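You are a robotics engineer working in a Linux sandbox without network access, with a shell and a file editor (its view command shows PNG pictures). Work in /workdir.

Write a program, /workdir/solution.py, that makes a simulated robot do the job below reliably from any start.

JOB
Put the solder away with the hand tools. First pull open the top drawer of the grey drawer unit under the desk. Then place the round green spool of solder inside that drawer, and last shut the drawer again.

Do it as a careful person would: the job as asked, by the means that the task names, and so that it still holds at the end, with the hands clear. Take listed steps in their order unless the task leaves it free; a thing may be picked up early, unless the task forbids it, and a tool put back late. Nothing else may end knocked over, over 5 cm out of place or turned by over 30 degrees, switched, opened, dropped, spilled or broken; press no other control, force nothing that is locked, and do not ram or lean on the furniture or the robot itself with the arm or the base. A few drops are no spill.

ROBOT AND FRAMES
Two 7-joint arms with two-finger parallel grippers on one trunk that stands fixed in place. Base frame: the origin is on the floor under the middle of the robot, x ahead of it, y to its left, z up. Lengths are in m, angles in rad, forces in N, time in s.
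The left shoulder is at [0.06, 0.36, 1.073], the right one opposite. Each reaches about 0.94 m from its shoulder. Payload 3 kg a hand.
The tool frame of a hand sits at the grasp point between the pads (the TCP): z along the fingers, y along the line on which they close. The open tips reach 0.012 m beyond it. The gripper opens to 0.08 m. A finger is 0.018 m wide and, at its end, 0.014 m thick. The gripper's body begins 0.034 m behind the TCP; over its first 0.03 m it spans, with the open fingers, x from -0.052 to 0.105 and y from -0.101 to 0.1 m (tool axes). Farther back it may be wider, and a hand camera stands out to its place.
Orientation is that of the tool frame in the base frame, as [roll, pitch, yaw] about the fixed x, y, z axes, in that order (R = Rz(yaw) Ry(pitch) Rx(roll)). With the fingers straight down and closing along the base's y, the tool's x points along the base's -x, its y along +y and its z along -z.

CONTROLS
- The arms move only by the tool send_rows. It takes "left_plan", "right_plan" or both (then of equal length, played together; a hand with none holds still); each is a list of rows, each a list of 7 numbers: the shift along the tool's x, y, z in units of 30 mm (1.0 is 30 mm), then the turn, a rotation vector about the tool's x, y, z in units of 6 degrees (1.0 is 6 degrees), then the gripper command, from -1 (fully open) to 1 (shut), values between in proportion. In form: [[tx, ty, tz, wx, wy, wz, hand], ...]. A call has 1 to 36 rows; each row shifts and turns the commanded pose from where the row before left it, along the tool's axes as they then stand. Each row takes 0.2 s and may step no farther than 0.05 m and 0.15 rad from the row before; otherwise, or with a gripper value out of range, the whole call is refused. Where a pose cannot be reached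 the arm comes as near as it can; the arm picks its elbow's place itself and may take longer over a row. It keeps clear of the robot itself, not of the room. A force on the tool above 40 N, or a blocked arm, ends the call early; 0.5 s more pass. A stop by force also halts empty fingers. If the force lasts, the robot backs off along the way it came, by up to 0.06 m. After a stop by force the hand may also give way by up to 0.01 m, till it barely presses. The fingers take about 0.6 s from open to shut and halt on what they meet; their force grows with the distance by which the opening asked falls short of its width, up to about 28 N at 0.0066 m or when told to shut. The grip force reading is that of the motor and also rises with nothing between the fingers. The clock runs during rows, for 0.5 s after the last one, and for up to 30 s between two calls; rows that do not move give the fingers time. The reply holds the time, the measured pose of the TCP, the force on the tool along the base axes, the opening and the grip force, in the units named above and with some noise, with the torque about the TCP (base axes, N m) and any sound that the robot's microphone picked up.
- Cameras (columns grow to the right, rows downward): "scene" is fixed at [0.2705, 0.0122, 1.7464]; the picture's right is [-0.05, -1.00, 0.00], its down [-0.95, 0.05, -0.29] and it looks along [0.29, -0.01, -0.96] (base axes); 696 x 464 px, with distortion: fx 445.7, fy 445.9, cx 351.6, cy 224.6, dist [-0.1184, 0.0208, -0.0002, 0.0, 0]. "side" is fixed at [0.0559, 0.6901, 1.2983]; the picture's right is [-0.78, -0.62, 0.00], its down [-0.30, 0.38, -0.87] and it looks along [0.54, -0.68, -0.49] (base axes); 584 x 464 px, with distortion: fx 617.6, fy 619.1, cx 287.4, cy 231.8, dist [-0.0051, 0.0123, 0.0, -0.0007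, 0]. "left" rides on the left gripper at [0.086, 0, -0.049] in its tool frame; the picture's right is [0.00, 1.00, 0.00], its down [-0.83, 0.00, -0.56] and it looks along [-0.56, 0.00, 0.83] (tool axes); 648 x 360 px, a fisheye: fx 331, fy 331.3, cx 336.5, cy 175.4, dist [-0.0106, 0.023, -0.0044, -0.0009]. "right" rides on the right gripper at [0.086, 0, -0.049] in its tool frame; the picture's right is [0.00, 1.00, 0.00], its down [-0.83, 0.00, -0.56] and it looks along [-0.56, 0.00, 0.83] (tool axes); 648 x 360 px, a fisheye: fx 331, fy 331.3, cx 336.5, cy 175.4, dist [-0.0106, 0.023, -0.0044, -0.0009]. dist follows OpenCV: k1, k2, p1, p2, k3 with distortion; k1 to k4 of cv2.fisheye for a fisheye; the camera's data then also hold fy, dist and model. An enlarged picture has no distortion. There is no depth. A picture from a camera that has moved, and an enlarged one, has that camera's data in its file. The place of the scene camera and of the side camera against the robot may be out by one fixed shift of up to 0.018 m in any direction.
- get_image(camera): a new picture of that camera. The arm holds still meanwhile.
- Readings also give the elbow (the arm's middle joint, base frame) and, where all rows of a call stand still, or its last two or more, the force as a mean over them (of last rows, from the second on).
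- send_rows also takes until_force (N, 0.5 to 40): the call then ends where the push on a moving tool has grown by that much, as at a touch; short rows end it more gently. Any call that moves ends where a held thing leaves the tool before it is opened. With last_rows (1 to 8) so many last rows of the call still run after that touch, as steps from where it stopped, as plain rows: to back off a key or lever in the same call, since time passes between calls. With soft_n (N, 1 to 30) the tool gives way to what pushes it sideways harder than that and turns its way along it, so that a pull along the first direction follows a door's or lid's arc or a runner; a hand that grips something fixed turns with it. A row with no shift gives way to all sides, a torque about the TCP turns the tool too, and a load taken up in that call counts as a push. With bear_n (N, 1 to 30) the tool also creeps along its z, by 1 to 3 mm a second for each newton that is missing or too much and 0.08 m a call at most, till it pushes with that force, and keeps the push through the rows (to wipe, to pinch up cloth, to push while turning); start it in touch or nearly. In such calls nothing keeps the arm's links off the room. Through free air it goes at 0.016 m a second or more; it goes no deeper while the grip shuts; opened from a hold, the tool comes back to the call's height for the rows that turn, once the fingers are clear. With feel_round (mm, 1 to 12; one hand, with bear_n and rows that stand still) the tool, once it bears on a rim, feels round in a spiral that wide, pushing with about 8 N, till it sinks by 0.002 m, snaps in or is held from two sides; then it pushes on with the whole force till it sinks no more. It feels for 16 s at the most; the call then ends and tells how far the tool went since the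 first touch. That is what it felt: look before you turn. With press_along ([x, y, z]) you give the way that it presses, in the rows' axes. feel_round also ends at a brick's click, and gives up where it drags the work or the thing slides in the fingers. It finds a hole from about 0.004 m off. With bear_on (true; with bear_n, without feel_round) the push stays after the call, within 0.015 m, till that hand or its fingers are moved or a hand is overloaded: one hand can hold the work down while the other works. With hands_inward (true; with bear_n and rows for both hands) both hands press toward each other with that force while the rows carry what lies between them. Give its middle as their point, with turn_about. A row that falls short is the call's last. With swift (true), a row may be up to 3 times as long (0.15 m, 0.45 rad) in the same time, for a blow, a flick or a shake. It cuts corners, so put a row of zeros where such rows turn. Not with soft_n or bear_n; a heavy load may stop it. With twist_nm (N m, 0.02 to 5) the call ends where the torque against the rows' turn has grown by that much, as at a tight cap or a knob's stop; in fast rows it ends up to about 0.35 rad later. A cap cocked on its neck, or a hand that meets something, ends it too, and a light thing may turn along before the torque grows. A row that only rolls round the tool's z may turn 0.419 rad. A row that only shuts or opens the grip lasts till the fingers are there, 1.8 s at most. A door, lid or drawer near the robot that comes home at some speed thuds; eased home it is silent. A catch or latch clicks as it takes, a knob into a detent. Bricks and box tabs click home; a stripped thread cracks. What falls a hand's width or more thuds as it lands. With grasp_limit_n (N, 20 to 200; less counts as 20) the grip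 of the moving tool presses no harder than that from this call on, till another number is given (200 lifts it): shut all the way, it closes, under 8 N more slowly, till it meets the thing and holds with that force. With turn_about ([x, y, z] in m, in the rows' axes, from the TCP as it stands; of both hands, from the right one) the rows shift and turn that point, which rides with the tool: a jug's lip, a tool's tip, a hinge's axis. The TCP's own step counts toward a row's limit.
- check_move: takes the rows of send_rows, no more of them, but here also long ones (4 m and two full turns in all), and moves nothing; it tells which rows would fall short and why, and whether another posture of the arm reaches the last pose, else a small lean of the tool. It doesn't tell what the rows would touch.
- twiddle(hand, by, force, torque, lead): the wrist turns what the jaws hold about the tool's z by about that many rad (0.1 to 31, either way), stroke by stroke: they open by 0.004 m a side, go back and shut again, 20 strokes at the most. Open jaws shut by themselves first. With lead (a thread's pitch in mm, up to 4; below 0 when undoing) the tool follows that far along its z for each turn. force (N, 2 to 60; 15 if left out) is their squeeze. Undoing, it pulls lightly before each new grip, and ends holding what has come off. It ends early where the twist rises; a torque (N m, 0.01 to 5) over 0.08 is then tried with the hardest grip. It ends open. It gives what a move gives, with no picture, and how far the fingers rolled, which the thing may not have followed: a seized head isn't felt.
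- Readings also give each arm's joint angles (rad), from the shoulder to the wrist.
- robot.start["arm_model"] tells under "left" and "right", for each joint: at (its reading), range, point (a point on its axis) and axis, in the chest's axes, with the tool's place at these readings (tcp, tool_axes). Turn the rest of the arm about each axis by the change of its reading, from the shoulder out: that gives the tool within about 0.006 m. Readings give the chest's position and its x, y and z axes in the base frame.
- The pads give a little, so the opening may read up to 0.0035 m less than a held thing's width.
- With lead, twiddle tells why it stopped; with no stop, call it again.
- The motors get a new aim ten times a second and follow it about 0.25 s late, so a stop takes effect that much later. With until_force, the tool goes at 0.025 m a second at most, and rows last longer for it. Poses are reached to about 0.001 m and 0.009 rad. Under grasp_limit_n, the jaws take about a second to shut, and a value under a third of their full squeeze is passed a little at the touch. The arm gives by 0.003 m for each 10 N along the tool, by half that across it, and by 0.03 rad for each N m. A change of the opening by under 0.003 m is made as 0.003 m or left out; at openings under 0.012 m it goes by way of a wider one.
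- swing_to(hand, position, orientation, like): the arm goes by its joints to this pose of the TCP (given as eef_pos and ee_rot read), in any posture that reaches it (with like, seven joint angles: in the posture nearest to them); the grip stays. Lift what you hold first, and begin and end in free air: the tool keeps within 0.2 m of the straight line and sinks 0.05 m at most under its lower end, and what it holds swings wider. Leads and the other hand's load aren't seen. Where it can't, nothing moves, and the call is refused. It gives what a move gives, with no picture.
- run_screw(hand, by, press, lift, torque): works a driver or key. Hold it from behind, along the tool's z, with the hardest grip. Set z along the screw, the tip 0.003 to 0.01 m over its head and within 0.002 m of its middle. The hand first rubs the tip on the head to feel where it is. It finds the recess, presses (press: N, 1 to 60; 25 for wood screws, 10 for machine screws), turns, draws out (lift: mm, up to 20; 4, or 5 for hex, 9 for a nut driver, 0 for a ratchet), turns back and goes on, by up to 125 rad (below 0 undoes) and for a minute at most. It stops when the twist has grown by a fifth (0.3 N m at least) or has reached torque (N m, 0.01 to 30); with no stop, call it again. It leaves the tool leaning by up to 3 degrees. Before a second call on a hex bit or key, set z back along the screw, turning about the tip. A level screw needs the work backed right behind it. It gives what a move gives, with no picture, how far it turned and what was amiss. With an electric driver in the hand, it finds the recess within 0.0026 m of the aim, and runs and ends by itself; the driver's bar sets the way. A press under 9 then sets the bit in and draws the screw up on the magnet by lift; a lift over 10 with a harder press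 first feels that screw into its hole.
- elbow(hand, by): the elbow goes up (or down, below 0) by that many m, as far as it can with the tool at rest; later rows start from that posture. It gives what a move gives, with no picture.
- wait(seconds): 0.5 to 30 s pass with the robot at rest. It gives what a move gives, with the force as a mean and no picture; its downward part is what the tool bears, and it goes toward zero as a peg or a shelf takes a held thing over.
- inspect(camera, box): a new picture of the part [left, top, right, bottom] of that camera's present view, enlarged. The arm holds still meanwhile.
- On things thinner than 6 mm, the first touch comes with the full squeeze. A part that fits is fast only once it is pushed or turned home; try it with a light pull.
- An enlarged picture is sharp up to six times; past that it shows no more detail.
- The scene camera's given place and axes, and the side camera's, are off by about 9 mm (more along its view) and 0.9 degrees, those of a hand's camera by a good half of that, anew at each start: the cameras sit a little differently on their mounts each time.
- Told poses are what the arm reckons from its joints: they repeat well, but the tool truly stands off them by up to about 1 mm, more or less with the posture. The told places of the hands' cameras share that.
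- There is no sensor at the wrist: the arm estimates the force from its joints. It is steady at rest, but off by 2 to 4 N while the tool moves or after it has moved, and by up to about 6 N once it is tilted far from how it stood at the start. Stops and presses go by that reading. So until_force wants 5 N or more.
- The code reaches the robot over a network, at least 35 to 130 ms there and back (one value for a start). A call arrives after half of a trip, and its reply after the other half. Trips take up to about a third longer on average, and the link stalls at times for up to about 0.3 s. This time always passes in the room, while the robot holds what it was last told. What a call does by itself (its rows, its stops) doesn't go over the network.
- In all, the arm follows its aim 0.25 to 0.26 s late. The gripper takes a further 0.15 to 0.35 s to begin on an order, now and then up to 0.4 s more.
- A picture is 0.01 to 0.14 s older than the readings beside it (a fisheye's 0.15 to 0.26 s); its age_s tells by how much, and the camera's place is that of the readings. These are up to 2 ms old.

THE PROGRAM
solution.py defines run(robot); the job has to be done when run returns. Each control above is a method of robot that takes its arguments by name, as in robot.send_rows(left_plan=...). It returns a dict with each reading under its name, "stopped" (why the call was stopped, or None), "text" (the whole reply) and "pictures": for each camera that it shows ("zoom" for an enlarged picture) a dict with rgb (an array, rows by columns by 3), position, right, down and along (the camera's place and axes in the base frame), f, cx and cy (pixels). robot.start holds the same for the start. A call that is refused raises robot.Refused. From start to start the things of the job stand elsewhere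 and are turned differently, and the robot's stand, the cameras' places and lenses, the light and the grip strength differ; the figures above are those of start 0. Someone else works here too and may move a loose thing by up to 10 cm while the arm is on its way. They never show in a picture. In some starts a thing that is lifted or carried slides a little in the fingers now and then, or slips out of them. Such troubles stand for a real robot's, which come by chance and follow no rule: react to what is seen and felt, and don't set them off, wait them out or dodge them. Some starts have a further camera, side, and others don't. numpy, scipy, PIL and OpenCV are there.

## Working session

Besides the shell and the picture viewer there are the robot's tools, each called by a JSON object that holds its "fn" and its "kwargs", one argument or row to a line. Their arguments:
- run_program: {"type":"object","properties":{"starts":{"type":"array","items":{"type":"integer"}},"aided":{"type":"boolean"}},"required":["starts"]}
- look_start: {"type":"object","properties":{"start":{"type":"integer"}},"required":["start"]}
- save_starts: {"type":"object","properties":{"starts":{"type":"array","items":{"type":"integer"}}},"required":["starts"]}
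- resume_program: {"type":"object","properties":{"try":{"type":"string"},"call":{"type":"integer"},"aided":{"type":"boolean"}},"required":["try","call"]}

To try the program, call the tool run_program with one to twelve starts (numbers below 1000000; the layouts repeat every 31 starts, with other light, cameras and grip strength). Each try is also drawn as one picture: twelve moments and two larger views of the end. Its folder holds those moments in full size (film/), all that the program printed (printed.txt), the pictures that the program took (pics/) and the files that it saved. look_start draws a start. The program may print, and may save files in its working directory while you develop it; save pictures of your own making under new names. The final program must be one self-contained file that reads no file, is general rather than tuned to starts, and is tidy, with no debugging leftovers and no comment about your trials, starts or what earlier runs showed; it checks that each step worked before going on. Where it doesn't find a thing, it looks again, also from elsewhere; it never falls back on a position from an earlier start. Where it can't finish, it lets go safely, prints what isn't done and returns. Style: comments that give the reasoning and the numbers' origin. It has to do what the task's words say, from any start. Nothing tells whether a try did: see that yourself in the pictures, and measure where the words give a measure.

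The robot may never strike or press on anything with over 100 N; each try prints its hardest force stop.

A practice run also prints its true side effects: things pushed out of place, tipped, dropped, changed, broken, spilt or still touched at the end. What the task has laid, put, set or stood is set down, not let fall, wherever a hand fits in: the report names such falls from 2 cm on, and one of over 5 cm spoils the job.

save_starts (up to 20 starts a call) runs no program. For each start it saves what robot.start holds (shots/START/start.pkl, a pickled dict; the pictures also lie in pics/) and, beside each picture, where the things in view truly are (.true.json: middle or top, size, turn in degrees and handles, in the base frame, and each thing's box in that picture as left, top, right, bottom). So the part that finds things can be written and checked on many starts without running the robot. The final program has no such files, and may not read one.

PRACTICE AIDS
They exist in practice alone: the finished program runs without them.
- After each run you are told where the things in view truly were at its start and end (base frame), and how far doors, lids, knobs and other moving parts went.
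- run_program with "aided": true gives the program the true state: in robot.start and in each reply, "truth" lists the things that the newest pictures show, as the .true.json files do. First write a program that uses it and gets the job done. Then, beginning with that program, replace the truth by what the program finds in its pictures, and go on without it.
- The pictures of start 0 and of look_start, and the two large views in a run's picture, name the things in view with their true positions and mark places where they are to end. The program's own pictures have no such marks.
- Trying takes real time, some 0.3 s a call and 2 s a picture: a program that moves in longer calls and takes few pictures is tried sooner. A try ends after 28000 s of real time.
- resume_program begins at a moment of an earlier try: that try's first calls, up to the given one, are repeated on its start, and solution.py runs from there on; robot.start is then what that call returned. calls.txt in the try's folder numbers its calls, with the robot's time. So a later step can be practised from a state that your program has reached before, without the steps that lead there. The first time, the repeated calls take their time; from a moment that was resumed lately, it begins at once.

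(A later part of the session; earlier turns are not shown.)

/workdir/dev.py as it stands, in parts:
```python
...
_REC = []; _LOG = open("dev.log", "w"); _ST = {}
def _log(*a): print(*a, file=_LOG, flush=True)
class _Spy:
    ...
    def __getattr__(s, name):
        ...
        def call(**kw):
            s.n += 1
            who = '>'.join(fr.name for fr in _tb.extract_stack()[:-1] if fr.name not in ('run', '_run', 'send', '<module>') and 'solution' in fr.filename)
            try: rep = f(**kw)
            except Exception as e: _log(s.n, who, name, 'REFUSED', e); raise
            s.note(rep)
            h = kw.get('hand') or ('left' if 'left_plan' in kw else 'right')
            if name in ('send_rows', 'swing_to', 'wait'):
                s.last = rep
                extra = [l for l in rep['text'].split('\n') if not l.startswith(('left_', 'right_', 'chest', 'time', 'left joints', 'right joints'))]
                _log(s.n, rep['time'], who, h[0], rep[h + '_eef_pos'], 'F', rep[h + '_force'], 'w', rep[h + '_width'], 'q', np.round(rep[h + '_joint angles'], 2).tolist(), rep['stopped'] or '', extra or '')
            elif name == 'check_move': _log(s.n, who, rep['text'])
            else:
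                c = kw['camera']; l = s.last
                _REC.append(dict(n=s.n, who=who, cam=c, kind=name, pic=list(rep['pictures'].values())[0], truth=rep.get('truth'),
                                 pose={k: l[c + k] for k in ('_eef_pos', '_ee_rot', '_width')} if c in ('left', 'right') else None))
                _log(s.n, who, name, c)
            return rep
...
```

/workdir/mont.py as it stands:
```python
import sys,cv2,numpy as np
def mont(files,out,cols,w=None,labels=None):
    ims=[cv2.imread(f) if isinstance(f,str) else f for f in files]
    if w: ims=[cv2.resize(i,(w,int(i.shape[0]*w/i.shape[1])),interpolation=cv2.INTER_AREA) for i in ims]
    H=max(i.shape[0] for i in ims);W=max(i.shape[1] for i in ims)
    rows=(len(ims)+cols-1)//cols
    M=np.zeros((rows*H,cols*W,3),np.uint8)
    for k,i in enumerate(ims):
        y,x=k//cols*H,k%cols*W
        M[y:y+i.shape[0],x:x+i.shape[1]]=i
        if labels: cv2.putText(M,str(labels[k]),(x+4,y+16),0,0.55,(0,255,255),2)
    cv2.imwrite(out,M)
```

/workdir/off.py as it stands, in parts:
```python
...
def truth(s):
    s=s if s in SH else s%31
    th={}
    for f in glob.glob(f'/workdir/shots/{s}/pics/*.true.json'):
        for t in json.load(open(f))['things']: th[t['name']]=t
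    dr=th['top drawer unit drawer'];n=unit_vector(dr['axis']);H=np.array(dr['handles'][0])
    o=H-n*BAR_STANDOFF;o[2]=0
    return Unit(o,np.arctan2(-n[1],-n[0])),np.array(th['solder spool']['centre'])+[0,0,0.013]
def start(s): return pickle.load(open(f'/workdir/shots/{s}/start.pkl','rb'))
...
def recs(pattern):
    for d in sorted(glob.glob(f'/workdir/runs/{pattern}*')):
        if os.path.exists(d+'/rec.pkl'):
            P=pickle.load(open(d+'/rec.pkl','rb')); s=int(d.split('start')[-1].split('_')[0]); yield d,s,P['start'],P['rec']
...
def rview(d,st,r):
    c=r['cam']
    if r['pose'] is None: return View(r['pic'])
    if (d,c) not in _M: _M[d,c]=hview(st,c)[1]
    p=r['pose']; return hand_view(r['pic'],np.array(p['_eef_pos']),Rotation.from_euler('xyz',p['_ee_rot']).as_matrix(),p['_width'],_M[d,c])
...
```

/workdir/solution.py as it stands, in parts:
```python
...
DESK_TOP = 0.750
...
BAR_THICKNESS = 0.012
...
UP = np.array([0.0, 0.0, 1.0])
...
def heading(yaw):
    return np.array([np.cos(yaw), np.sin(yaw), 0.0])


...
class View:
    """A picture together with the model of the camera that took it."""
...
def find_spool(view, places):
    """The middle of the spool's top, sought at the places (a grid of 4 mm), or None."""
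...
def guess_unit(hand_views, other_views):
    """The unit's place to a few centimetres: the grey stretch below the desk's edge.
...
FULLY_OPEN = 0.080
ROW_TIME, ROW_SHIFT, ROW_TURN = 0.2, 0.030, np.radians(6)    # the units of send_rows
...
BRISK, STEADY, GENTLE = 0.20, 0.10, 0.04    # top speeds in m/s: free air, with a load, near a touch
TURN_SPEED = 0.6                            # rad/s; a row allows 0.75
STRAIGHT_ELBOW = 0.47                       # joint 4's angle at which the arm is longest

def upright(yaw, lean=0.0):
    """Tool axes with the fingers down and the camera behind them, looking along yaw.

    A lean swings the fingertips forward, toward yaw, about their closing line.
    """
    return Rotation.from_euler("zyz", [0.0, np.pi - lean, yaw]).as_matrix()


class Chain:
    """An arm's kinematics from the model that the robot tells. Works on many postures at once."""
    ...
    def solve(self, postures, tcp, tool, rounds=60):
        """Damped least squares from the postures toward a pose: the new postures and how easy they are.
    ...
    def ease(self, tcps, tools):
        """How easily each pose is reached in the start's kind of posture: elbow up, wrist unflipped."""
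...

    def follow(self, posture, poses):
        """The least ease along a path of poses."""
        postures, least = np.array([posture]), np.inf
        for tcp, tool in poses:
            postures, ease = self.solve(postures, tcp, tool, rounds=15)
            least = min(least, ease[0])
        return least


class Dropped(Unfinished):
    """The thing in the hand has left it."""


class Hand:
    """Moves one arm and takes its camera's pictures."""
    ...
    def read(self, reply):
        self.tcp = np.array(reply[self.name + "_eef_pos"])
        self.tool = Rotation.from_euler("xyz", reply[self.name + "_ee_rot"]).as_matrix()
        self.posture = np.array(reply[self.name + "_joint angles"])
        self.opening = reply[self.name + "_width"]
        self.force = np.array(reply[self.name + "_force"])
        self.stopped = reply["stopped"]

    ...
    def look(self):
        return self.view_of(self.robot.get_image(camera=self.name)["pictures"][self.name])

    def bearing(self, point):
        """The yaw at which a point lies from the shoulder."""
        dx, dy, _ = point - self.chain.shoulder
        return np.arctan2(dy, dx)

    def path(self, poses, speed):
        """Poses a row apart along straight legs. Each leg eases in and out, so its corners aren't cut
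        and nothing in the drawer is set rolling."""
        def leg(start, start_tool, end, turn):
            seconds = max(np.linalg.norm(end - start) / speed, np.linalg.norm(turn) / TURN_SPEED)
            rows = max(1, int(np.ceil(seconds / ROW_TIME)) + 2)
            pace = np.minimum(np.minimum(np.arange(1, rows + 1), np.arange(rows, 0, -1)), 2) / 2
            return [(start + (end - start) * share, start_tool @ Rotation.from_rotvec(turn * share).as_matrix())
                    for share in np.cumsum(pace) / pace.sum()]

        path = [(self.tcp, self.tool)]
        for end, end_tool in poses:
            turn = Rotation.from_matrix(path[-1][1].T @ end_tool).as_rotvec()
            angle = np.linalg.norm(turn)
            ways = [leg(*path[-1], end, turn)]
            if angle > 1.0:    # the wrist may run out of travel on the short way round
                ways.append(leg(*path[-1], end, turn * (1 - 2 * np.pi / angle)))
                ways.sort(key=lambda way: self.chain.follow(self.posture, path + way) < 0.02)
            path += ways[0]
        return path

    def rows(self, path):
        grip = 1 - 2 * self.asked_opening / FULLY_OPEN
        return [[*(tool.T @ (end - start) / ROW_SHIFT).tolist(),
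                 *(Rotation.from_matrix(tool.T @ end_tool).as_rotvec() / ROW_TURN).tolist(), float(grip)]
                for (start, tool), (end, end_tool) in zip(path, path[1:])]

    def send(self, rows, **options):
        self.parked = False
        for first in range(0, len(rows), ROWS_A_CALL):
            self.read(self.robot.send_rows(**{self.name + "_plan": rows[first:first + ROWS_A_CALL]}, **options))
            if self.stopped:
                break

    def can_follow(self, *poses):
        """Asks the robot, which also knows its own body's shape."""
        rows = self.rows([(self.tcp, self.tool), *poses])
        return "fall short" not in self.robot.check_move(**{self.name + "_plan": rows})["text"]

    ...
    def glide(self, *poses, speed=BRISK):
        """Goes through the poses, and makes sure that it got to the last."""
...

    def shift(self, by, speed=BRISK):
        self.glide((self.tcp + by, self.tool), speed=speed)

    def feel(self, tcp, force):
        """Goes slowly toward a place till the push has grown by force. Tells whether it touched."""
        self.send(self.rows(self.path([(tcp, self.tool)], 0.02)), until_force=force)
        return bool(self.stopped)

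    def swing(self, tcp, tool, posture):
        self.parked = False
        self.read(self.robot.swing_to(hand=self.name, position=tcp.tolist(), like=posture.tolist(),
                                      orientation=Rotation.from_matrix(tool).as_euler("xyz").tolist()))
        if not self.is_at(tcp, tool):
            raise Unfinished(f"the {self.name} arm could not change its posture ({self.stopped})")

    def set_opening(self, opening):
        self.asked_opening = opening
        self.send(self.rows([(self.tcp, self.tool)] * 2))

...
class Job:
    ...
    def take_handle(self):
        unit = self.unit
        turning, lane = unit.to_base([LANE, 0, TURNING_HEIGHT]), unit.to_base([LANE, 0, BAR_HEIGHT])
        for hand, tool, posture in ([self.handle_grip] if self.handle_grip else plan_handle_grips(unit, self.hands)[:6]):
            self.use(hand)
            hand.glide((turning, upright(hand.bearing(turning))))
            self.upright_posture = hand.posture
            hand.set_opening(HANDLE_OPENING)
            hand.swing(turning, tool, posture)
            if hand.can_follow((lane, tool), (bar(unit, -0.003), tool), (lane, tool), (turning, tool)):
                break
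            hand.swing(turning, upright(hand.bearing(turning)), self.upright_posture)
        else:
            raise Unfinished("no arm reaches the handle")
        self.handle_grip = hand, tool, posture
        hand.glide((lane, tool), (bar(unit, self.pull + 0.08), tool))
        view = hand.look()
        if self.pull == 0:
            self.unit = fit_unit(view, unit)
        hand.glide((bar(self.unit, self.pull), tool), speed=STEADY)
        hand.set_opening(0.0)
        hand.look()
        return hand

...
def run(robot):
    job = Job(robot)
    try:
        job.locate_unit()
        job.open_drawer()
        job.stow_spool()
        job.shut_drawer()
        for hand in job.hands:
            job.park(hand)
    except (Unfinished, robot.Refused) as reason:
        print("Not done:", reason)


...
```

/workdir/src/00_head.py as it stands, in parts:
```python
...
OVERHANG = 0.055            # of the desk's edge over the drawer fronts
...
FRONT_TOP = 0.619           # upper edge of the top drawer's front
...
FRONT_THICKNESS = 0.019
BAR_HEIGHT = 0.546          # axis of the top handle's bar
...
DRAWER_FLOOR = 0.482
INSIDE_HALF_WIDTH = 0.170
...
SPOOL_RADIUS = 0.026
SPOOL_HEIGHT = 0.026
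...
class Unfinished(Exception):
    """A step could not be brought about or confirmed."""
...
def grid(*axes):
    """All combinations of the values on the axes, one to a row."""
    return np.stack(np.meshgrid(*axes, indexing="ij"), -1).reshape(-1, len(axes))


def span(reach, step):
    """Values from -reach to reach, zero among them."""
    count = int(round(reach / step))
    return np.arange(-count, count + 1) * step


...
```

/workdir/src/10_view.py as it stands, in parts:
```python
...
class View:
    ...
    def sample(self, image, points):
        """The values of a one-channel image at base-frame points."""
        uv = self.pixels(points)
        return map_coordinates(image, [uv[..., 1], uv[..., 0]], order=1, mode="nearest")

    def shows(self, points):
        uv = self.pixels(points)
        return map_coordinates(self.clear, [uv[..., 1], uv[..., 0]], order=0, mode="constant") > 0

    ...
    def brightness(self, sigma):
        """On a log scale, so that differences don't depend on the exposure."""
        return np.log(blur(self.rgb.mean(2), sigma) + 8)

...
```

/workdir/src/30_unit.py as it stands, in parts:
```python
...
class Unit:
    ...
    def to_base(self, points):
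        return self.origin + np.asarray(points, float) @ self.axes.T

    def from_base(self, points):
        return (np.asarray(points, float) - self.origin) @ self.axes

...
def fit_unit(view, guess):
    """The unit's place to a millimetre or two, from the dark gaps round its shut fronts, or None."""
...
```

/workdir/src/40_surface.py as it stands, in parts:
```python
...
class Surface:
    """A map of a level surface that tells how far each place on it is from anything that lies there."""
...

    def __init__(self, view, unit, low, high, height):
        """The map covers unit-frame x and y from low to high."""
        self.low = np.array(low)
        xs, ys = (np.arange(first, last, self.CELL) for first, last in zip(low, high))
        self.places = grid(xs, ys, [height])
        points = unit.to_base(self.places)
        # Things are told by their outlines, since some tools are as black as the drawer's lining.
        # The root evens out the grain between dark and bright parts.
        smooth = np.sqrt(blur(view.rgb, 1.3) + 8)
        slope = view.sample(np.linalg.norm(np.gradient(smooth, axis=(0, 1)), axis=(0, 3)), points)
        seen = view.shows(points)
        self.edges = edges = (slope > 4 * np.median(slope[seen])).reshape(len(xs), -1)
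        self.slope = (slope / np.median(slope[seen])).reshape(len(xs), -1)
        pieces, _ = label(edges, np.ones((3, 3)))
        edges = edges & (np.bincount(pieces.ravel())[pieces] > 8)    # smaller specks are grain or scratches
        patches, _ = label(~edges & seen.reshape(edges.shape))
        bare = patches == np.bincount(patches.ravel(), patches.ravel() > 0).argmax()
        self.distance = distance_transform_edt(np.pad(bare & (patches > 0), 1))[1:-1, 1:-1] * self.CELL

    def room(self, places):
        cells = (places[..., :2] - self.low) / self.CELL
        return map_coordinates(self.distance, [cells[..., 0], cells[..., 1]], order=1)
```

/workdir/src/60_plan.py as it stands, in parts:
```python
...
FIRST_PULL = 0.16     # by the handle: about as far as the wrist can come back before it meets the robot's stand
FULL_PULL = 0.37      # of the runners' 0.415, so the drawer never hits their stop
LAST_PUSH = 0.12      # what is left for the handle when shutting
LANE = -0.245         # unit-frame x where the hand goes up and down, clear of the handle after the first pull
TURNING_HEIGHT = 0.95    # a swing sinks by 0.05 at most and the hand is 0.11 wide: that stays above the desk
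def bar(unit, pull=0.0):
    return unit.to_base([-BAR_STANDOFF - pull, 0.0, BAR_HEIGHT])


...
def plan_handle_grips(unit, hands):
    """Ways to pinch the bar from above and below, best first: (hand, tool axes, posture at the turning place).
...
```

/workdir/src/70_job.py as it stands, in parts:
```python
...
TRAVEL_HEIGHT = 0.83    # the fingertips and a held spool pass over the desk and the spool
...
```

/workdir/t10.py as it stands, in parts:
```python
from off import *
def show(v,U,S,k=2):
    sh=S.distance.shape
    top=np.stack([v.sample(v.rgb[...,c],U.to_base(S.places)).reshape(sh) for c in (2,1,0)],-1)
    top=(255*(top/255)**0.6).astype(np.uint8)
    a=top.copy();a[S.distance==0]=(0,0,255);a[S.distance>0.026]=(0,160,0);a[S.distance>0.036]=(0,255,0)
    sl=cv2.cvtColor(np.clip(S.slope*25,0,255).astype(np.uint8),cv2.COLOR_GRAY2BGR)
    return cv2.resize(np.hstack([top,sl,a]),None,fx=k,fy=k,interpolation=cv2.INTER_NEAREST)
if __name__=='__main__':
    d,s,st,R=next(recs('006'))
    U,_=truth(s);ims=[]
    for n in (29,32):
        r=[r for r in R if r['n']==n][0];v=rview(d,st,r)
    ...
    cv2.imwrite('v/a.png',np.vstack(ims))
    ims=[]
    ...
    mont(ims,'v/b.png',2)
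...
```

View /workdir/v/a.png

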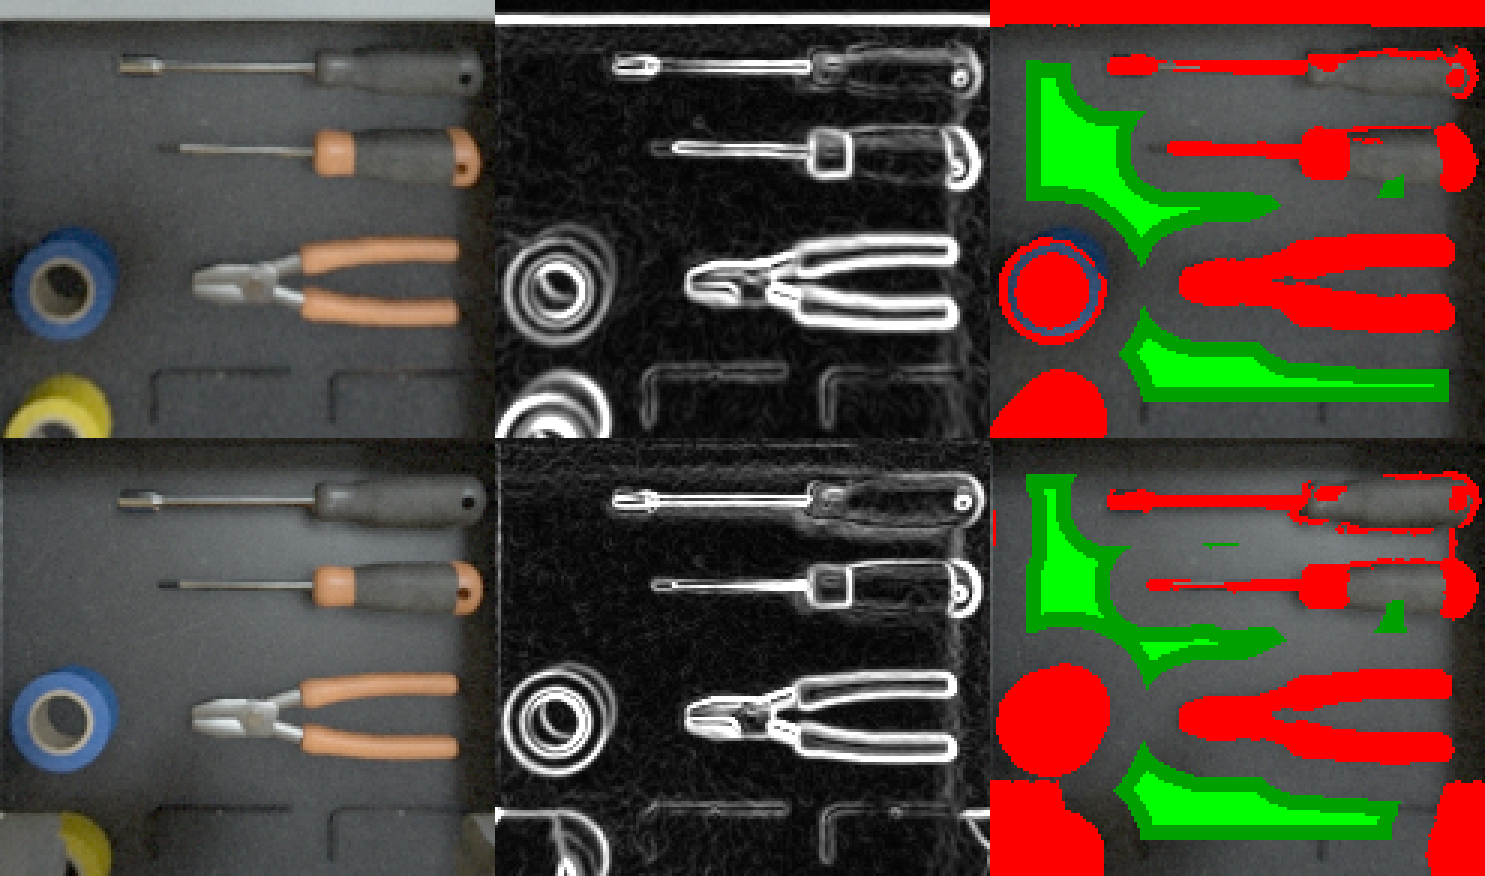

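View /workdir/v/b.png

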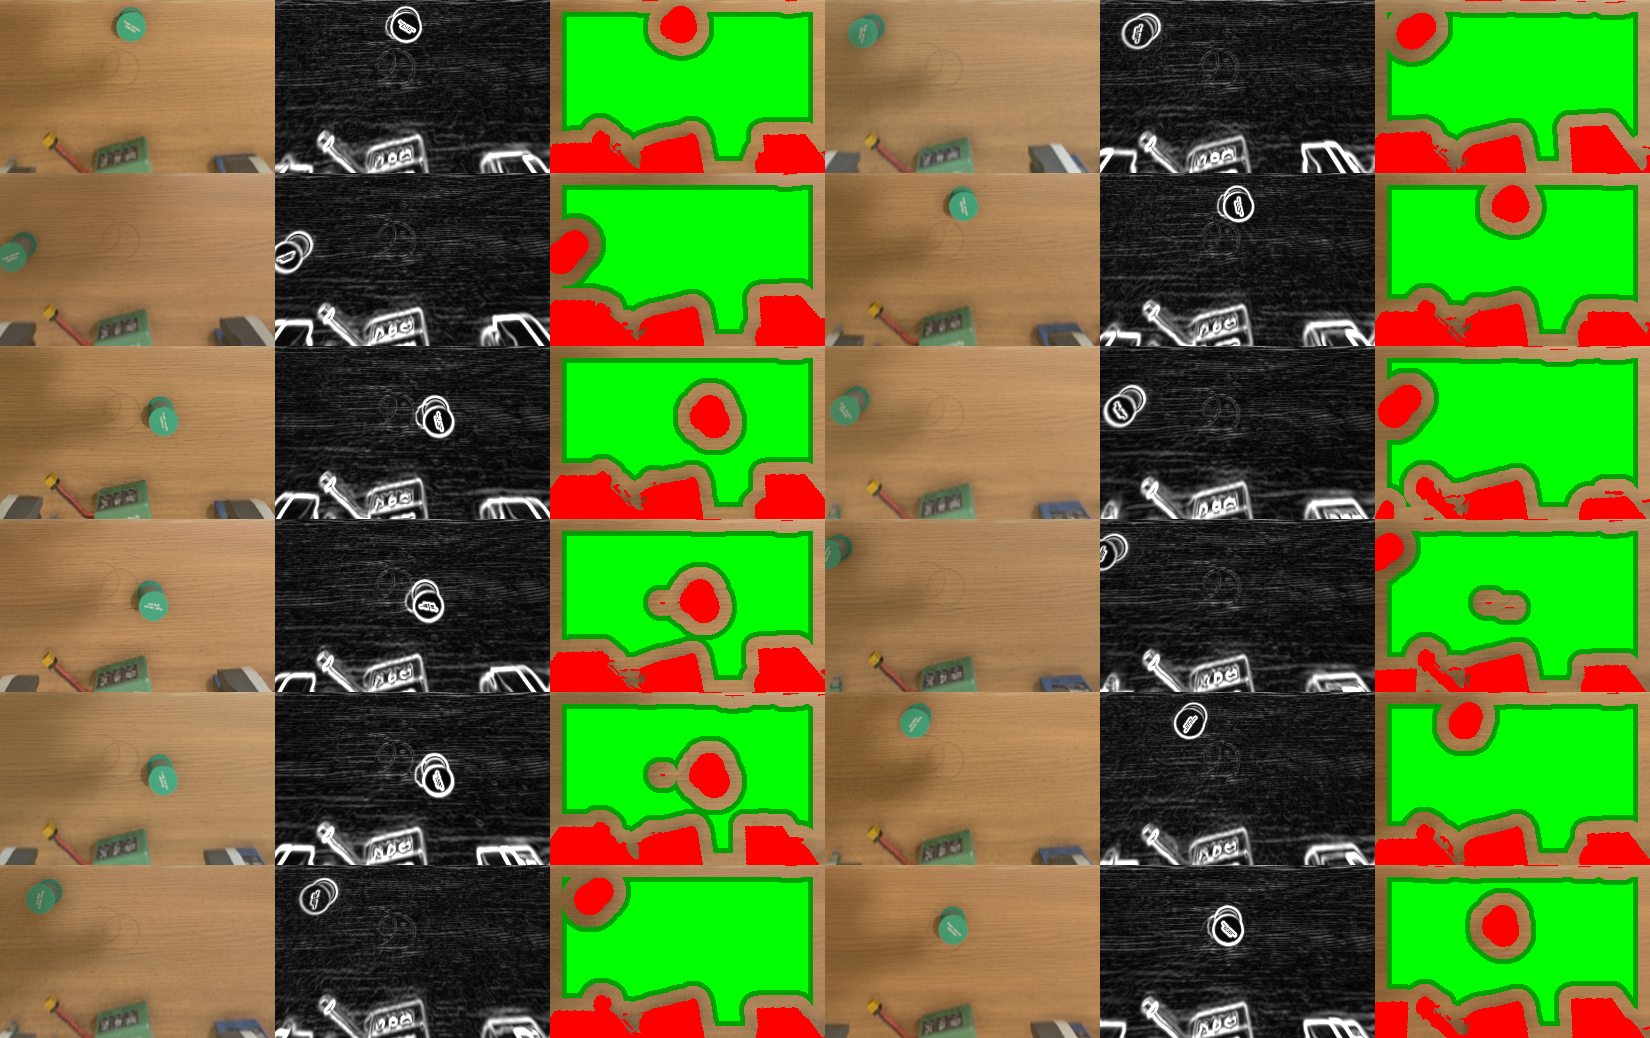

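```bash
cd /workdir && python - <<'E'
p='src/50_arm.py';s=open(p).read()
old=s[s.index('    def follow(self'):s.index('class Dropped')]
s=s.replace(old,'''    def cramped(self, posture, poses):
        """At how many poses of a path the last joint is near an end of its travel."""
        postures, count = np.array([posture]), 0
        for tcp, tool in poses:
            postures, _ = self.solve(postures, tcp, tool, rounds=8)
            count += not self.low[6] + 0.2 < postures[0, 6] < self.high[6] - 0.2
        return count


''')
s=s.replace("ways.sort(key=lambda way: self.chain.follow(self.posture, path + way) < 0.02)","ways.sort(key=lambda way: self.chain.cramped(self.posture, path + way))")
s=s.replace('''    def shift(self, by''','''    def travel(self, tcp, tool):
        """Straight up to a free height, across, and straight down."""
        def raised(place):
            return np.append(place[:2], max(place[2], TRAVEL_HEIGHT))

        self.glide((raised(self.tcp), self.tool), (raised(tcp), tool), (tcp, tool))

    def shift(self, by''')
s=s.replace("STRAIGHT_ELBOW = 0.47 ","TRAVEL_HEIGHT = 0.83                        # the fingertips pass 0.04 over the spool on the desk\nSTRAIGHT_ELBOW = 0.47 ")
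s=s.replace("            rows = max(1, int(np.ceil(seconds / ROW_TIME)) + 2)\n","            rows = int(np.ceil(seconds / ROW_TIME)) + (seconds > ROW_TIME) + (seconds == 0)\n")
open(p,'w').write(s)

p='src/40_surface.py';s=open(p).read()
s=s.replace("low, high, height):","low, high, height, grain):").replace("slope > 4 * np.median(slope[seen])","slope > grain * np.percentile(slope[seen], 25)")
open(p,'w').write(s)

p='src/30_unit.py';s=open(p).read()
s+='''def measure_pull(view, unit):
    """How far the top drawer stands out, seen from above, or None if that's under the desk's edge.

    The top of its front is a light band, with the black inside right behind it.
    """
    pulls, across = np.arange(0.07, 0.43, 0.001), span(0.15, 0.01)
    image = view.brightness(0.8)

    def beside_edge(offset):
        points = unit.to_base(grid(FRONT_THICKNESS - pulls + offset, across, [FRONT_TOP]))
        return np.where(view.shows(points), view.sample(image, points), np.nan).reshape(len(pulls), -1)

    # Parts of the edge that the picture doesn't show count as no step.
    step = np.median(np.nan_to_num(beside_edge(-0.002) - beside_edge(0.002)), axis=1)
    print("step", step.max())
    return pulls[step.argmax()] if step.max() > 0.6 else None


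def measure_ajar(shut_view, view, unit):
    """How much farther out the top drawer stands than in an earlier picture from the same place, or None."""
    # The part of the front against which the handle shows.
    patch = grid([0.0], span(0.08, 0.002), BAR_HEIGHT + np.arange(-0.06, 0.02, 0.002))
    before, image = shut_view.sample(shut_view.brightness(1.0), unit.to_base(patch)), view.brightness(1.0)
    pulls = np.arange(-0.005, 0.08, 0.0005)
    likeness = [np.corrcoef(before, view.sample(image, unit.to_base(patch - [pull, 0, 0])))[0, 1] for pull in pulls]
    print("likeness", max(likeness))
    return pulls[np.argmax(likeness)] if max(likeness) > 0.6 else None


'''
open(p,'w').write(s)

p='src/60_plan.py';s=open(p).read()
s+='''# ---------------------------------------------------------------- taking and setting down the spool

GRIP_DEPTH = 0.005          # of the TCP under the spool's top, which puts the upper flange on the pads
RELEASE_OPENING = 0.062     # 5 mm a side over the spool
# Corners in the tool's x and y: the gripper's body, and the narrower camera and housing on either side of it.
HAND_OUTLINE = np.vstack([grid([-0.032, 0.032], [-0.101, 0.101], [0.0]), grid([-0.052, 0.105], [-0.03, 0.03], [0.0])])
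FINGER_OUTLINE = grid(span(0.009, 0.009), np.array([-1, 1]) * (RELEASE_OPENING / 2 + 0.014), [0.0])


def plan_set_down(unit, pull, floor, hands):
    """The hand, TCP and tool axes that leave most room round the spool, the fingers and the gripper's body.

    The body is 0.2 m long and goes in between the walls, so the hand's yaw
    decides which patches of the floor it can serve.
    """
    places = floor.places[floor.room(floor.places) > SPOOL_RADIUS]
    if not len(places):
        raise Unfinished("the drawer has no free patch for the spool")
    tcps, tools, margins = [], [], []
    for yaw in np.radians(np.arange(0, 360, 10)):
        x, y, _ = (places[:, None] + HAND_OUTLINE @ upright(yaw).T).T
        margin = np.min([floor.room(places) - SPOOL_RADIUS,
                         floor.room(places[:, None] + FINGER_OUTLINE @ upright(yaw).T).min(1),
                         INSIDE_HALF_WIDTH - np.abs(y).max(0),
                         x.min(0) - (FRONT_THICKNESS - pull),
                         -OVERHANG - 0.03 - x.max(0)], axis=0)    # the wrist passes the desk's edge, and is wider
        tcps.append(unit.to_base([*places[margin.argmax(), :2], DRAWER_FLOOR + SPOOL_HEIGHT - GRIP_DEPTH]))
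        tools.append(upright(unit.yaw + yaw))
        margins.append(margin.max())
    # 0.3 rad of room in every joint is worth as much as 12 mm round the hand; more of either adds nothing.
    scores = np.array([np.minimum(np.minimum(margins, 0.04 * hand.chain.ease(tcps, tools)), 0.012) for hand in hands])
    # The first hand is taken unless the other does clearly better.
    which, best = np.unravel_index((scores - 0.003 * np.arange(len(hands))[:, None]).argmax(), scores.shape)
    print("margins", np.round(np.array(margins) * 1000).tolist(), "\\n", np.round(scores * 1000).tolist())
    if scores[which, best] <= 0:
        raise Unfinished("no hand reaches a free patch of the drawer")
    return hands[which], tcps[best], tools[best]


def grasp_pose(top, yaw, lean):
    """A leaning hand has its camera on the upper side. It grips higher if its body would meet the desk."""
    lowest = top[2] - SPOOL_HEIGHT + 0.005 + 0.052 * np.sin(lean) - 0.034 * np.cos(lean)
    tcp = np.append(top[:2], max(top[2] - GRIP_DEPTH, lowest))
    return tcp, upright(yaw + np.pi, -lean) if lean else upright(yaw)


'''
open(p,'w').write(s)
E
cat > t11.py <<'E'
from off import *
from t10 import show
d,s,st,R=next(recs('006'))
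U8,_=truth(s)
r=[r for r in R if r['n']==29][0];v=rview(d,st,r)
print(measure_pull(v,U8))
F=Surface(v,U8,(-0.3645+0.019,-0.165),(-0.055,0.165),DRAWER_FLOOR+0.004,3.0)
cv2.imwrite('v/a.png',show(v,U8,F,3))
class H:
    def __init__(s,st,n): s.name=n;s.chain=Chain(st,n)
for s in (8,3,10,12,16,24):
    U,top=truth(s);st=start(s)
    hands=sorted([H(st,'left'),H(st,'right')],key=lambda h:np.linalg.norm(h.chain.shoulder-top))
    t=time.time();h,tcp,tool=plan_set_down(U,0.3645,F,hands)
    print(s,hands[0].name,h.name,U.from_base(tcp)+[0.3645-0.019,0,0],np.degrees(np.arctan2(-tool[1,0],-tool[0,0])-U.yaw).round(),round(time.time()-t,1))
E
python t11.py
```

```text
step 1.730278
0.36800000000000027
margins [8.0, 7.0, 6.0, 4.0, 2.0, 1.0, 2.0, 2.0, 4.0, 4.0, 4.0, 2.0, 2.0, 4.0, 4.0, 6.0, 8.0, 10.0, 8.0, 7.0, 6.0, 4.0, 2.0, 1.0, 2.0, 3.0, 4.0, 5.0, 7.0, 7.0, 6.0, 6.0, 4.0, 6.0, 8.0, 10.0] 
 [[8.0, 7.0, 6.0, 4.0, 2.0, 1.0, 2.0, 2.0, 4.0, 4.0, 4.0, 2.0, 2.0, 4.0, 4.0, 6.0, 8.0, 10.0, 8.0, 7.0, 6.0, 4.0, 2.0, 1.0, 2.0, 3.0, 4.0, 5.0, 7.0, 7.0, 6.0, 6.0, 4.0, 6.0, 8.0, 10.0], [-2.0, -2.0, -1.0, -2.0, -2.0, -2.0, -2.0, -2.0, -1.0, -2.0, -2.0, -2.0, -2.0, -2.0, -2.0, -2.0, -2.0, -2.0, -2.0, -2.0, -1.0, -2.0, -2.0, -2.0, -2.0, -2.0, -1.0, -2.0, -2.0, -2.0, -2.0, -2.0, -2.0, -2.0, -2.0, -2.0]]
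8 right right [ 0.138 -0.053  0.502] 170.0 0.2
margins [8.0, 7.0, 6.0, 4.0, 2.0, 1.0, 2.0, 2.0, 4.0, 4.0, 4.0, 2.0, 2.0, 4.0, 4.0, 6.0, 8.0, 10.0, 8.0, 7.0, 6.0, 4.0, 2.0, 1.0, 2.0, 3.0, 4.0, 5.0, 7.0, 7.0, 6.0, 6.0, 4.0, 6.0, 8.0, 10.0] 
 [[8.0, 7.0, 6.0, 4.0, 2.0, 1.0, 2.0, 2.0, 4.0, 4.0, 4.0, 2.0, 2.0, 4.0, 4.0, 6.0, 8.0, 10.0, 8.0, 7.0, 6.0, 4.0, 2.0, 1.0, 2.0, 3.0, 4.0, 5.0, 7.0, 7.0, 6.0, 6.0, 4.0, 6.0, 8.0, 10.0], [8.0, 7.0, 6.0, 4.0, 2.0, 1.0, 2.0, 2.0, 4.0, 4.0, 4.0, 2.0, 2.0, 4.0, 4.0, 6.0, 8.0, 10.0, 8.0, 7.0, 6.0, 4.0, 2.0, 1.0, 2.0, 3.0, 4.0, 5.0, 7.0, 7.0, 6.0, 6.0, 4.0, 6.0, 8.0, 10.0]]
3 left left [ 0.138 -0.053  0.502] 170.0 0.2
margins [8.0, 7.0, 6.0, 4.0, 2.0, 1.0, 2.0, 2.0, 4.0, 4.0, 4.0, 2.0, 2.0, 4.0, 4.0, 6.0, 8.0, 10.0, 8.0, 7.0, 6.0, 4.0, 2.0, 1.0, 2.0, 3.0, 4.0, 5.0, 7.0, 7.0, 6.0, 6.0, 4.0, 6.0, 8.0, 10.0] 
 [[8.0, 7.0, 6.0, 4.0, 2.0, 1.0, 2.0, 2.0, 4.0, 4.0, 4.0, 2.0, 2.0, 4.0, 4.0, 6.0, 8.0, 8.0, 8.0, 7.0, 6.0, 4.0, 2.0, 1.0, 2.0, 3.0, 4.0, 5.0, 7.0, 7.0, 6.0, 6.0, 4.0, 6.0, 8.0, 9.0], [-6.0, -6.0, -5.0, -6.0, -6.0, -6.0, -6.0, -6.0, -7.0, -6.0, -6.0, -6.0, -6.0, -6.0, -6.0, -6.0, -7.0, -7.0, -7.0, -8.0, -8.0, -7.0, -7.0, -6.0, -6.0, -8.0, -6.0, -6.0, -6.0, -6.0, -6.0, -6.0, -6.0, -6.0, -7.0, -6.0]]
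10 right right [ 0.138 -0.053  0.502] -10.0 0.2
margins [8.0, 7.0, 6.0, 4.0, 2.0, 1.0, 2.0, 2.0, 4.0, 4.0, 4.0, 2.0, 2.0, 4.0, 4.0, 6.0, 8.0, 10.0, 8.0, 7.0, 6.0, 4.0, 2.0, 1.0, 2.0, 3.0, 4.0, 5.0, 7.0, 7.0, 6.0, 6.0, 4.0, 6.0, 8.0, 10.0] 
 [[8.0, 7.0, 6.0, 4.0, 2.0, 1.0, 2.0, 2.0, 4.0, 4.0, 4.0, 2.0, 2.0, 4.0, 4.0, 6.0, 8.0, 10.0, 8.0, 7.0, 6.0, 4.0, 2.0, 1.0, 2.0, 3.0, 4.0, 5.0, 7.0, 7.0, 6.0, 6.0, 4.0, 6.0, 8.0, 10.0], [-2.0, -2.0, -2.0, -2.0, -2.0, -2.0, -2.0, -2.0, -2.0, -2.0, -2.0, -1.0, -1.0, -1.0, -1.0, -2.0, -2.0, -2.0, -2.0, -2.0, -2.0, -2.0, -2.0, -2.0, -2.0, -2.0, -2.0, -1.0, -2.0, -2.0, -1.0, -1.0, -1.0, -2.0, -2.0, -2.0]]
12 left left [ 0.138 -0.053  0.502] -190.0 0.2
margins [8.0, 7.0, 6.0, 4.0, 2.0, 1.0, 2.0, 2.0, 4.0, 4.0, 4.0, 2.0, 2.0, 4.0, 4.0, 6.0, 8.0, 10.0, 8.0, 7.0, 6.0, 4.0, 2.0, 1.0, 2.0, 3.0, 4.0, 5.0, 7.0, 7.0, 6.0, 6.0, 4.0, 6.0, 8.0, 10.0] 
 [[8.0, 7.0, 6.0, 4.0, 2.0, 1.0, 2.0, 2.0, 4.0, 4.0, 4.0, 2.0, 2.0, 4.0, 4.0, 6.0, 8.0, 10.0, 8.0, 7.0, 6.0, 4.0, 2.0, 1.0, 2.0, 3.0, 4.0, 5.0, 7.0, 7.0, 6.0, 6.0, 4.0, 6.0, 8.0, 10.0], [8.0, 7.0, 6.0, 4.0, 2.0, 1.0, 2.0, 2.0, 4.0, 4.0, 4.0, 2.0, 2.0, 4.0, 4.0, 6.0, 8.0, 8.0, 8.0, 7.0, 6.0, 4.0, 2.0, 1.0, 2.0, 3.0, 4.0, 5.0, 7.0, 7.0, 6.0, 6.0, 4.0, 6.0, 8.0, 8.0]]
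16 right right [ 0.138 -0.053  0.502] 170.0 0.3
margins [8.0, 7.0, 6.0, 4.0, 2.0, 1.0, 2.0, 2.0, 4.0, 4.0, 4.0, 2.0, 2.0, 4.0, 4.0, 6.0, 8.0, 10.0, 8.0, 7.0, 6.0, 4.0, 2.0, 1.0, 2.0, 3.0, 4.0, 5.0, 7.0, 7.0, 6.0, 6.0, 4.0, 6.0, 8.0, 10.0] 
 [[8.0, 7.0, 6.0, 4.0, 2.0, 1.0, 2.0, 2.0, 4.0, 4.0, 4.0, 2.0, 2.0, 4.0, 4.0, 6.0, 8.0, 10.0, 8.0, 7.0, 6.0, 4.0, 2.0, 1.0, 2.0, 3.0, 4.0, 5.0, 7.0, 7.0, 6.0, 6.0, 4.0, 6.0, 8.0, 10.0], [8.0, 7.0, 6.0, 4.0, 2.0, 1.0, 2.0, 2.0, 4.0, 4.0, 4.0, 2.0, 2.0, 4.0, 4.0, 6.0, 8.0, 10.0, 8.0, 7.0, 6.0, 4.0, 2.0, 1.0, 2.0, 3.0, 4.0, 5.0, 7.0, 7.0, 6.0, 6.0, 4.0, 6.0, 8.0, 10.0]]
24 left left [ 0.138 -0.053  0.502] 170.0 0.2
```

View /workdir/v/a.png

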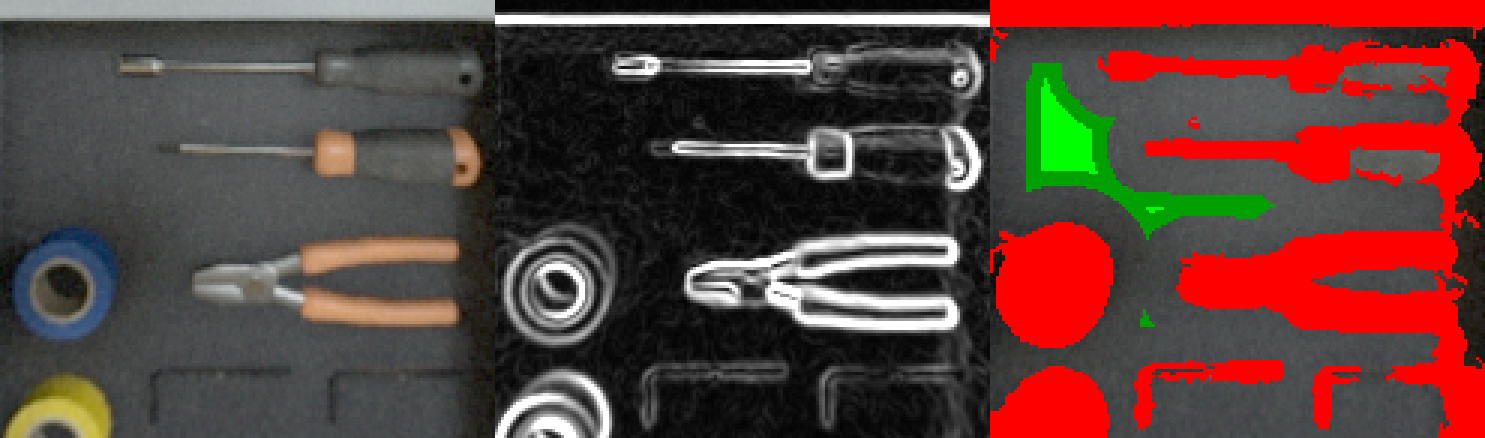

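```bash
cd /workdir && python - <<'E'
p='src/60_plan.py';s=open(p).read()
s=s.replace('''    print("margins", np.round(np.array(margins) * 1000).tolist(), "\\n", np.round(scores * 1000).tolist())\n''','''    print("margin", margins[best], scores[which, best])\n''')
s=s.replace("        margins.append(margin.max())\n","        margins.append(margin.max() - 0.0005 * (1 - np.cos(yaw)))    # of two alike, the one that faces the unit\n")
open(p,'w').write(s)
E
cat > src/70_job.py <<'E'
# ---------------------------------------------------------------- the job

HANDLE_OPENING = 0.036
CARRY_LIFT = 0.025


class Job:
    def __init__(self, robot):
        self.robot = robot
        self.hands = [Hand(robot, "left"), Hand(robot, "right")]
        self.unit = None
        self.pull = 0.0
        self.handle_grip = None
        self.taken_from = None

    # ---- sharing the room between the arms

    def park(self, hand):
        if not hand.parked:
            hand.travel(hand.chain.shoulder * [0, 1.2, 0] + [0.40, 0.0, 1.02], upright(0.0))
            hand.parked = True

    def use(self, hand):
        self.hands.sort(key=lambda other: other is not hand)
        self.park(self.hands[1])
        return hand

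    def handiest(self, *poses):
        tcps, tools = zip(*poses)
        return self.use(max(self.hands, key=lambda hand: min(hand.chain.ease(tcps, tools).min(), 0.15)))

    def look_from(self, tcp, tool):
        hand = self.handiest((tcp, tool))
        hand.travel(tcp, tool)
        hand.set_opening(FULLY_OPEN)
        return hand.look()

    def scene(self):
        return View(self.robot.get_image(camera="scene")["pictures"]["scene"])

    # ---- the drawer

    def locate_unit(self):
        guess = guess_unit([hand.first_view for hand in self.hands], [View(self.robot.start["pictures"]["scene"])])
        self.hands.sort(key=lambda hand: np.linalg.norm(hand.chain.shoulder - guess.origin))
        pose = guess.to_base([-0.27, 0.0, TRAVEL_HEIGHT]), upright(guess.yaw)
        view = self.look_from(*pose)
        self.unit = fit_unit(view, guess)
        self.survey = self.hands[0], pose, view

    def see_drawer(self):
        if self.pull < 0.07:
            hand, pose, shut_view = self.survey
            self.use(hand).travel(*pose)
            hand.set_opening(FULLY_OPEN)
            view = hand.look()
            pull = measure_ajar(shut_view, view, self.unit)
        else:
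            share = np.interp(self.pull, [FIRST_PULL, FULL_PULL], [0, 1])
            view = self.look_from(self.unit.to_base([0.07 * share - self.pull, 0.0, TRAVEL_HEIGHT - 0.05 * share]),
                                  upright(self.unit.yaw, -0.2 * share))
            pull = measure_pull(view, self.unit)
        print("pull", self.pull, pull)
        self.pull = pull
        return view

    def work_handle(self, goal):
        unit = self.unit
        turning, lane = unit.to_base([LANE, 0, TURNING_HEIGHT]), unit.to_base([LANE, 0, BAR_HEIGHT])
        for hand, tool, posture in ([self.handle_grip] if self.handle_grip else plan_handle_grips(unit, self.hands)[:6]):
            self.use(hand).travel(turning, upright(hand.bearing(turning)))
            usual = turning, hand.tool, hand.posture
            hand.set_opening(HANDLE_OPENING)
            hand.swing(turning, tool, posture)
            if hand.can_follow((lane, tool), (bar(unit, -0.003), tool), (lane, tool), (turning, tool)):
                break
            hand.swing(*usual)
        else:
            raise Unfinished("no arm reaches the handle")
        self.handle_grip = hand, tool, posture
        hand.glide((lane, tool), (bar(unit, self.pull + 0.03), tool))
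        hand.feel(bar(unit, self.pull), 10)
        hand.set_opening(0.0)
        if abs(hand.opening - BAR_THICKNESS) < 0.004:
            hand.glide((bar(unit, max(goal, 0.015)), tool), speed=0.08)
            if goal == 0:
                hand.feel(bar(unit, -0.008), 10)
            self.pull = goal
        hand.set_opening(HANDLE_OPENING)
        hand.glide((lane, tool), speed=STEADY)
        hand.glide((turning, tool))
        hand.swing(*usual)

    def slide_drawer(self, goal):
        def at_front(pull, offset, height=FRONT_TOP - 0.013):
            lean = np.radians(np.interp(pull, [FIRST_PULL, FULL_PULL], [15, 0]))
            return self.unit.to_base([offset - pull, 0.0, height]), upright(self.unit.yaw, lean)

        touch, gap = (FRONT_THICKNESS + 0.008, 0.015) if goal > self.pull else (-0.011, -0.015)
        first, last = at_front(self.pull, touch + gap), at_front(goal, touch)
        hand = self.handiest(first, last)
        hand.set_opening(0.0)
        hand.travel(*at_front(self.pull, touch + gap, FRONT_TOP + 0.025))
        if not hand.feel(first[0], 10):
            hand.glide(last, speed=0.08)
            hand.glide(at_front(goal, touch + gap))
            self.pull = goal

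    def open_drawer(self):
        for _ in range(5):
            if self.pull < FIRST_PULL - 0.02:
                self.work_handle(FIRST_PULL)
            else:
                self.slide_drawer(FULL_PULL)
            view = self.see_drawer()
            if self.pull > FULL_PULL - 0.03:
                return view
        raise Unfinished("the drawer doesn't come open")

    def shut_drawer(self):
        for _ in range(5):
            if self.pull > FIRST_PULL:
                self.slide_drawer(LAST_PUSH)
            else:
                self.work_handle(0.0)
            self.see_drawer()
            if self.pull < 0.002:
                return
        raise Unfinished("the drawer doesn't shut")

    # ---- the spool

    def desk_places(self):
        return self.unit.to_base(grid(np.arange(-0.07, 0.6, 0.004), np.arange(-0.5, 0.8, 0.004), [DESK_TOP + SPOOL_HEIGHT]))

    def drawer_places(self):
        return self.unit.to_base(grid(np.arange(-self.pull, 0, 0.004), span(INSIDE_HALF_WIDTH, 0.004), [DRAWER_FLOOR + SPOOL_HEIGHT]))

    def pick(self, hand, top, yaw, lean):
        hand.set_opening(FULLY_OPEN)
        tcp, tool = grasp_pose(top, yaw, lean)
        hand.travel(tcp - tool[:, 2] * 0.12, tool)
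        for _ in range(4):
            aim, top = top, find_spool(hand.look(), self.desk_places())
            print("spool", top)
            if top is None:
                return False
            tcp, tool = grasp_pose(top, yaw, lean)
            if hand.chain.ease(tcp, tool)[0] < 0.02:
                return False
            if np.linalg.norm(tcp - tool[:, 2] * 0.045 - hand.tcp) < 0.004:
                break
            hand.glide((tcp - tool[:, 2] * 0.045, tool), speed=STEADY)
        else:
            return False
        if not hand.feel(tcp, 10):
            hand.set_opening(0.0)
            hand.look()
            if abs(hand.opening - 2 * SPOOL_RADIUS) < 0.005:
                self.taken_from = tcp, tool
                hand.shift(UP * CARRY_LIFT, STEADY)
                return True
        hand.set_opening(FULLY_OPEN)
        hand.shift(-tool[:, 2] * 0.045, STEADY)
        return False

    def set_down(self, hand, tcp):
        hand.feel(tcp - UP * 0.006, 6)
        print("set down", hand.stopped, hand.tcp - tcp)
        hand.look()
        hand.set_opening(RELEASE_OPENING)
        hand.shift(-hand.tool[:, 2] * 0.045, STEADY)

    def fetch(self, top, desk, placer):
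        leans = np.radians(np.arange(15, 56, 5))
        options = []
        for hand in self.hands:
            ease = hand.chain.ease(*zip(*[grasp_pose(top, hand.bearing(top), lean) for lean in leans]))
            options += [(min(room, 0.3) - 0.05 * lean, hand, lean) for room, lean in zip(ease, leans) if room > 0.03]
        if not options:
            raise Unfinished("the spool is out of reach")
        _, hand, lean = max(options, key=lambda option: option[0])
        stages = self.unit.to_base(desk.places[desk.room(desk.places) > 0.05][::23] + UP * SPOOL_HEIGHT)
        stage = stages[np.linalg.norm(stages - placer.chain.shoulder, axis=1).argmin()]
        print("fetch", hand.name, np.degrees(lean), stage)
        if self.pick(self.use(hand), top, hand.bearing(top), lean):
            tcp, tool = grasp_pose(stage, hand.bearing(stage), lean)
            hand.glide((tcp + UP * CARRY_LIFT, tool), speed=STEADY)
            self.set_down(hand, tcp)

    def stow_spool(self, drawer_view):
        unit = self.unit
        for _ in range(6):
            view = self.look_from(unit.to_base([-0.04, -0.05, 0.95]), upright(unit.yaw, 0.1))
            top = find_spool(view, self.desk_places())
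            print("survey", top)
            if top is None:
                raise Unfinished("the spool isn't on the desk")
            floor = Surface(drawer_view, unit, (FRONT_THICKNESS - self.pull, -INSIDE_HALF_WIDTH),
                            (-OVERHANG, INSIDE_HALF_WIDTH), DRAWER_FLOOR + 0.004, 3.0)
            nearest_first = sorted(self.hands, key=lambda hand: np.linalg.norm(hand.chain.shoulder - top))
            hand, spot, tool = plan_set_down(unit, self.pull, floor, nearest_first)
            yaw = hand.bearing(top)
            if hand.chain.ease(*grasp_pose(top + 0.01 * heading(yaw), yaw, 0.0))[0] < 0.1:
                self.fetch(top, Surface(view, unit, (-OVERHANG, -0.28), (0.2, 0.28), DESK_TOP, 6.5), hand)
            elif self.pick(self.use(hand), top, yaw, 0.0):
                edge = unit.to_base([-OVERHANG + 0.03, unit.from_base(spot)[1], hand.tcp[2]])
                hand.glide((edge, tool), (np.append(spot[:2], edge[2]), tool), (spot + UP * 0.10, tool), speed=STEADY)
                hand.look()
                self.set_down(hand, spot)
                hand.shift(UP * 0.06, STEADY)
                top = find_spool(hand.look(), self.drawer_places())
                print("placed", top, spot)
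                if top is not None:
                    return
        raise Unfinished("the spool is not in the drawer")


def run(robot):
    job = Job(robot)
    try:
        job.locate_unit()
        view = job.open_drawer()
        job.stow_spool(view)
        job.see_drawer()
        job.shut_drawer()
        for hand in job.hands:
            job.park(hand)
    except (Unfinished, robot.Refused) as reason:
        print("Not done:", reason)
E
python - <<'E'
p='/workdir/src/50_arm.py';s=open(p).read()
s=s.replace('''        self.asked_opening = opening
        self.send(self.rows([(self.tcp, self.tool)] * 2))''','''        if opening != self.asked_opening:
            self.asked_opening = opening
            self.send(self.rows([(self.tcp, self.tool)] * 2))''')
open(p,'w').write(s)
p='/workdir/dev.py';s=open(p).read()
s=s.replace('''def _log(*a): print(*a, file=_LOG, flush=True)''','''import builtins as _bi
def _log(*a): _bi.print(*a, file=_LOG, flush=True)
def print(*a): _bi.print(*a); _log('  ##', *a)''')
open(p,'w').write(s)
E
cat src/*.py dev.py > solution.py; python -c "import solution"; rm -f dev.log
```

```text
(no output)
```

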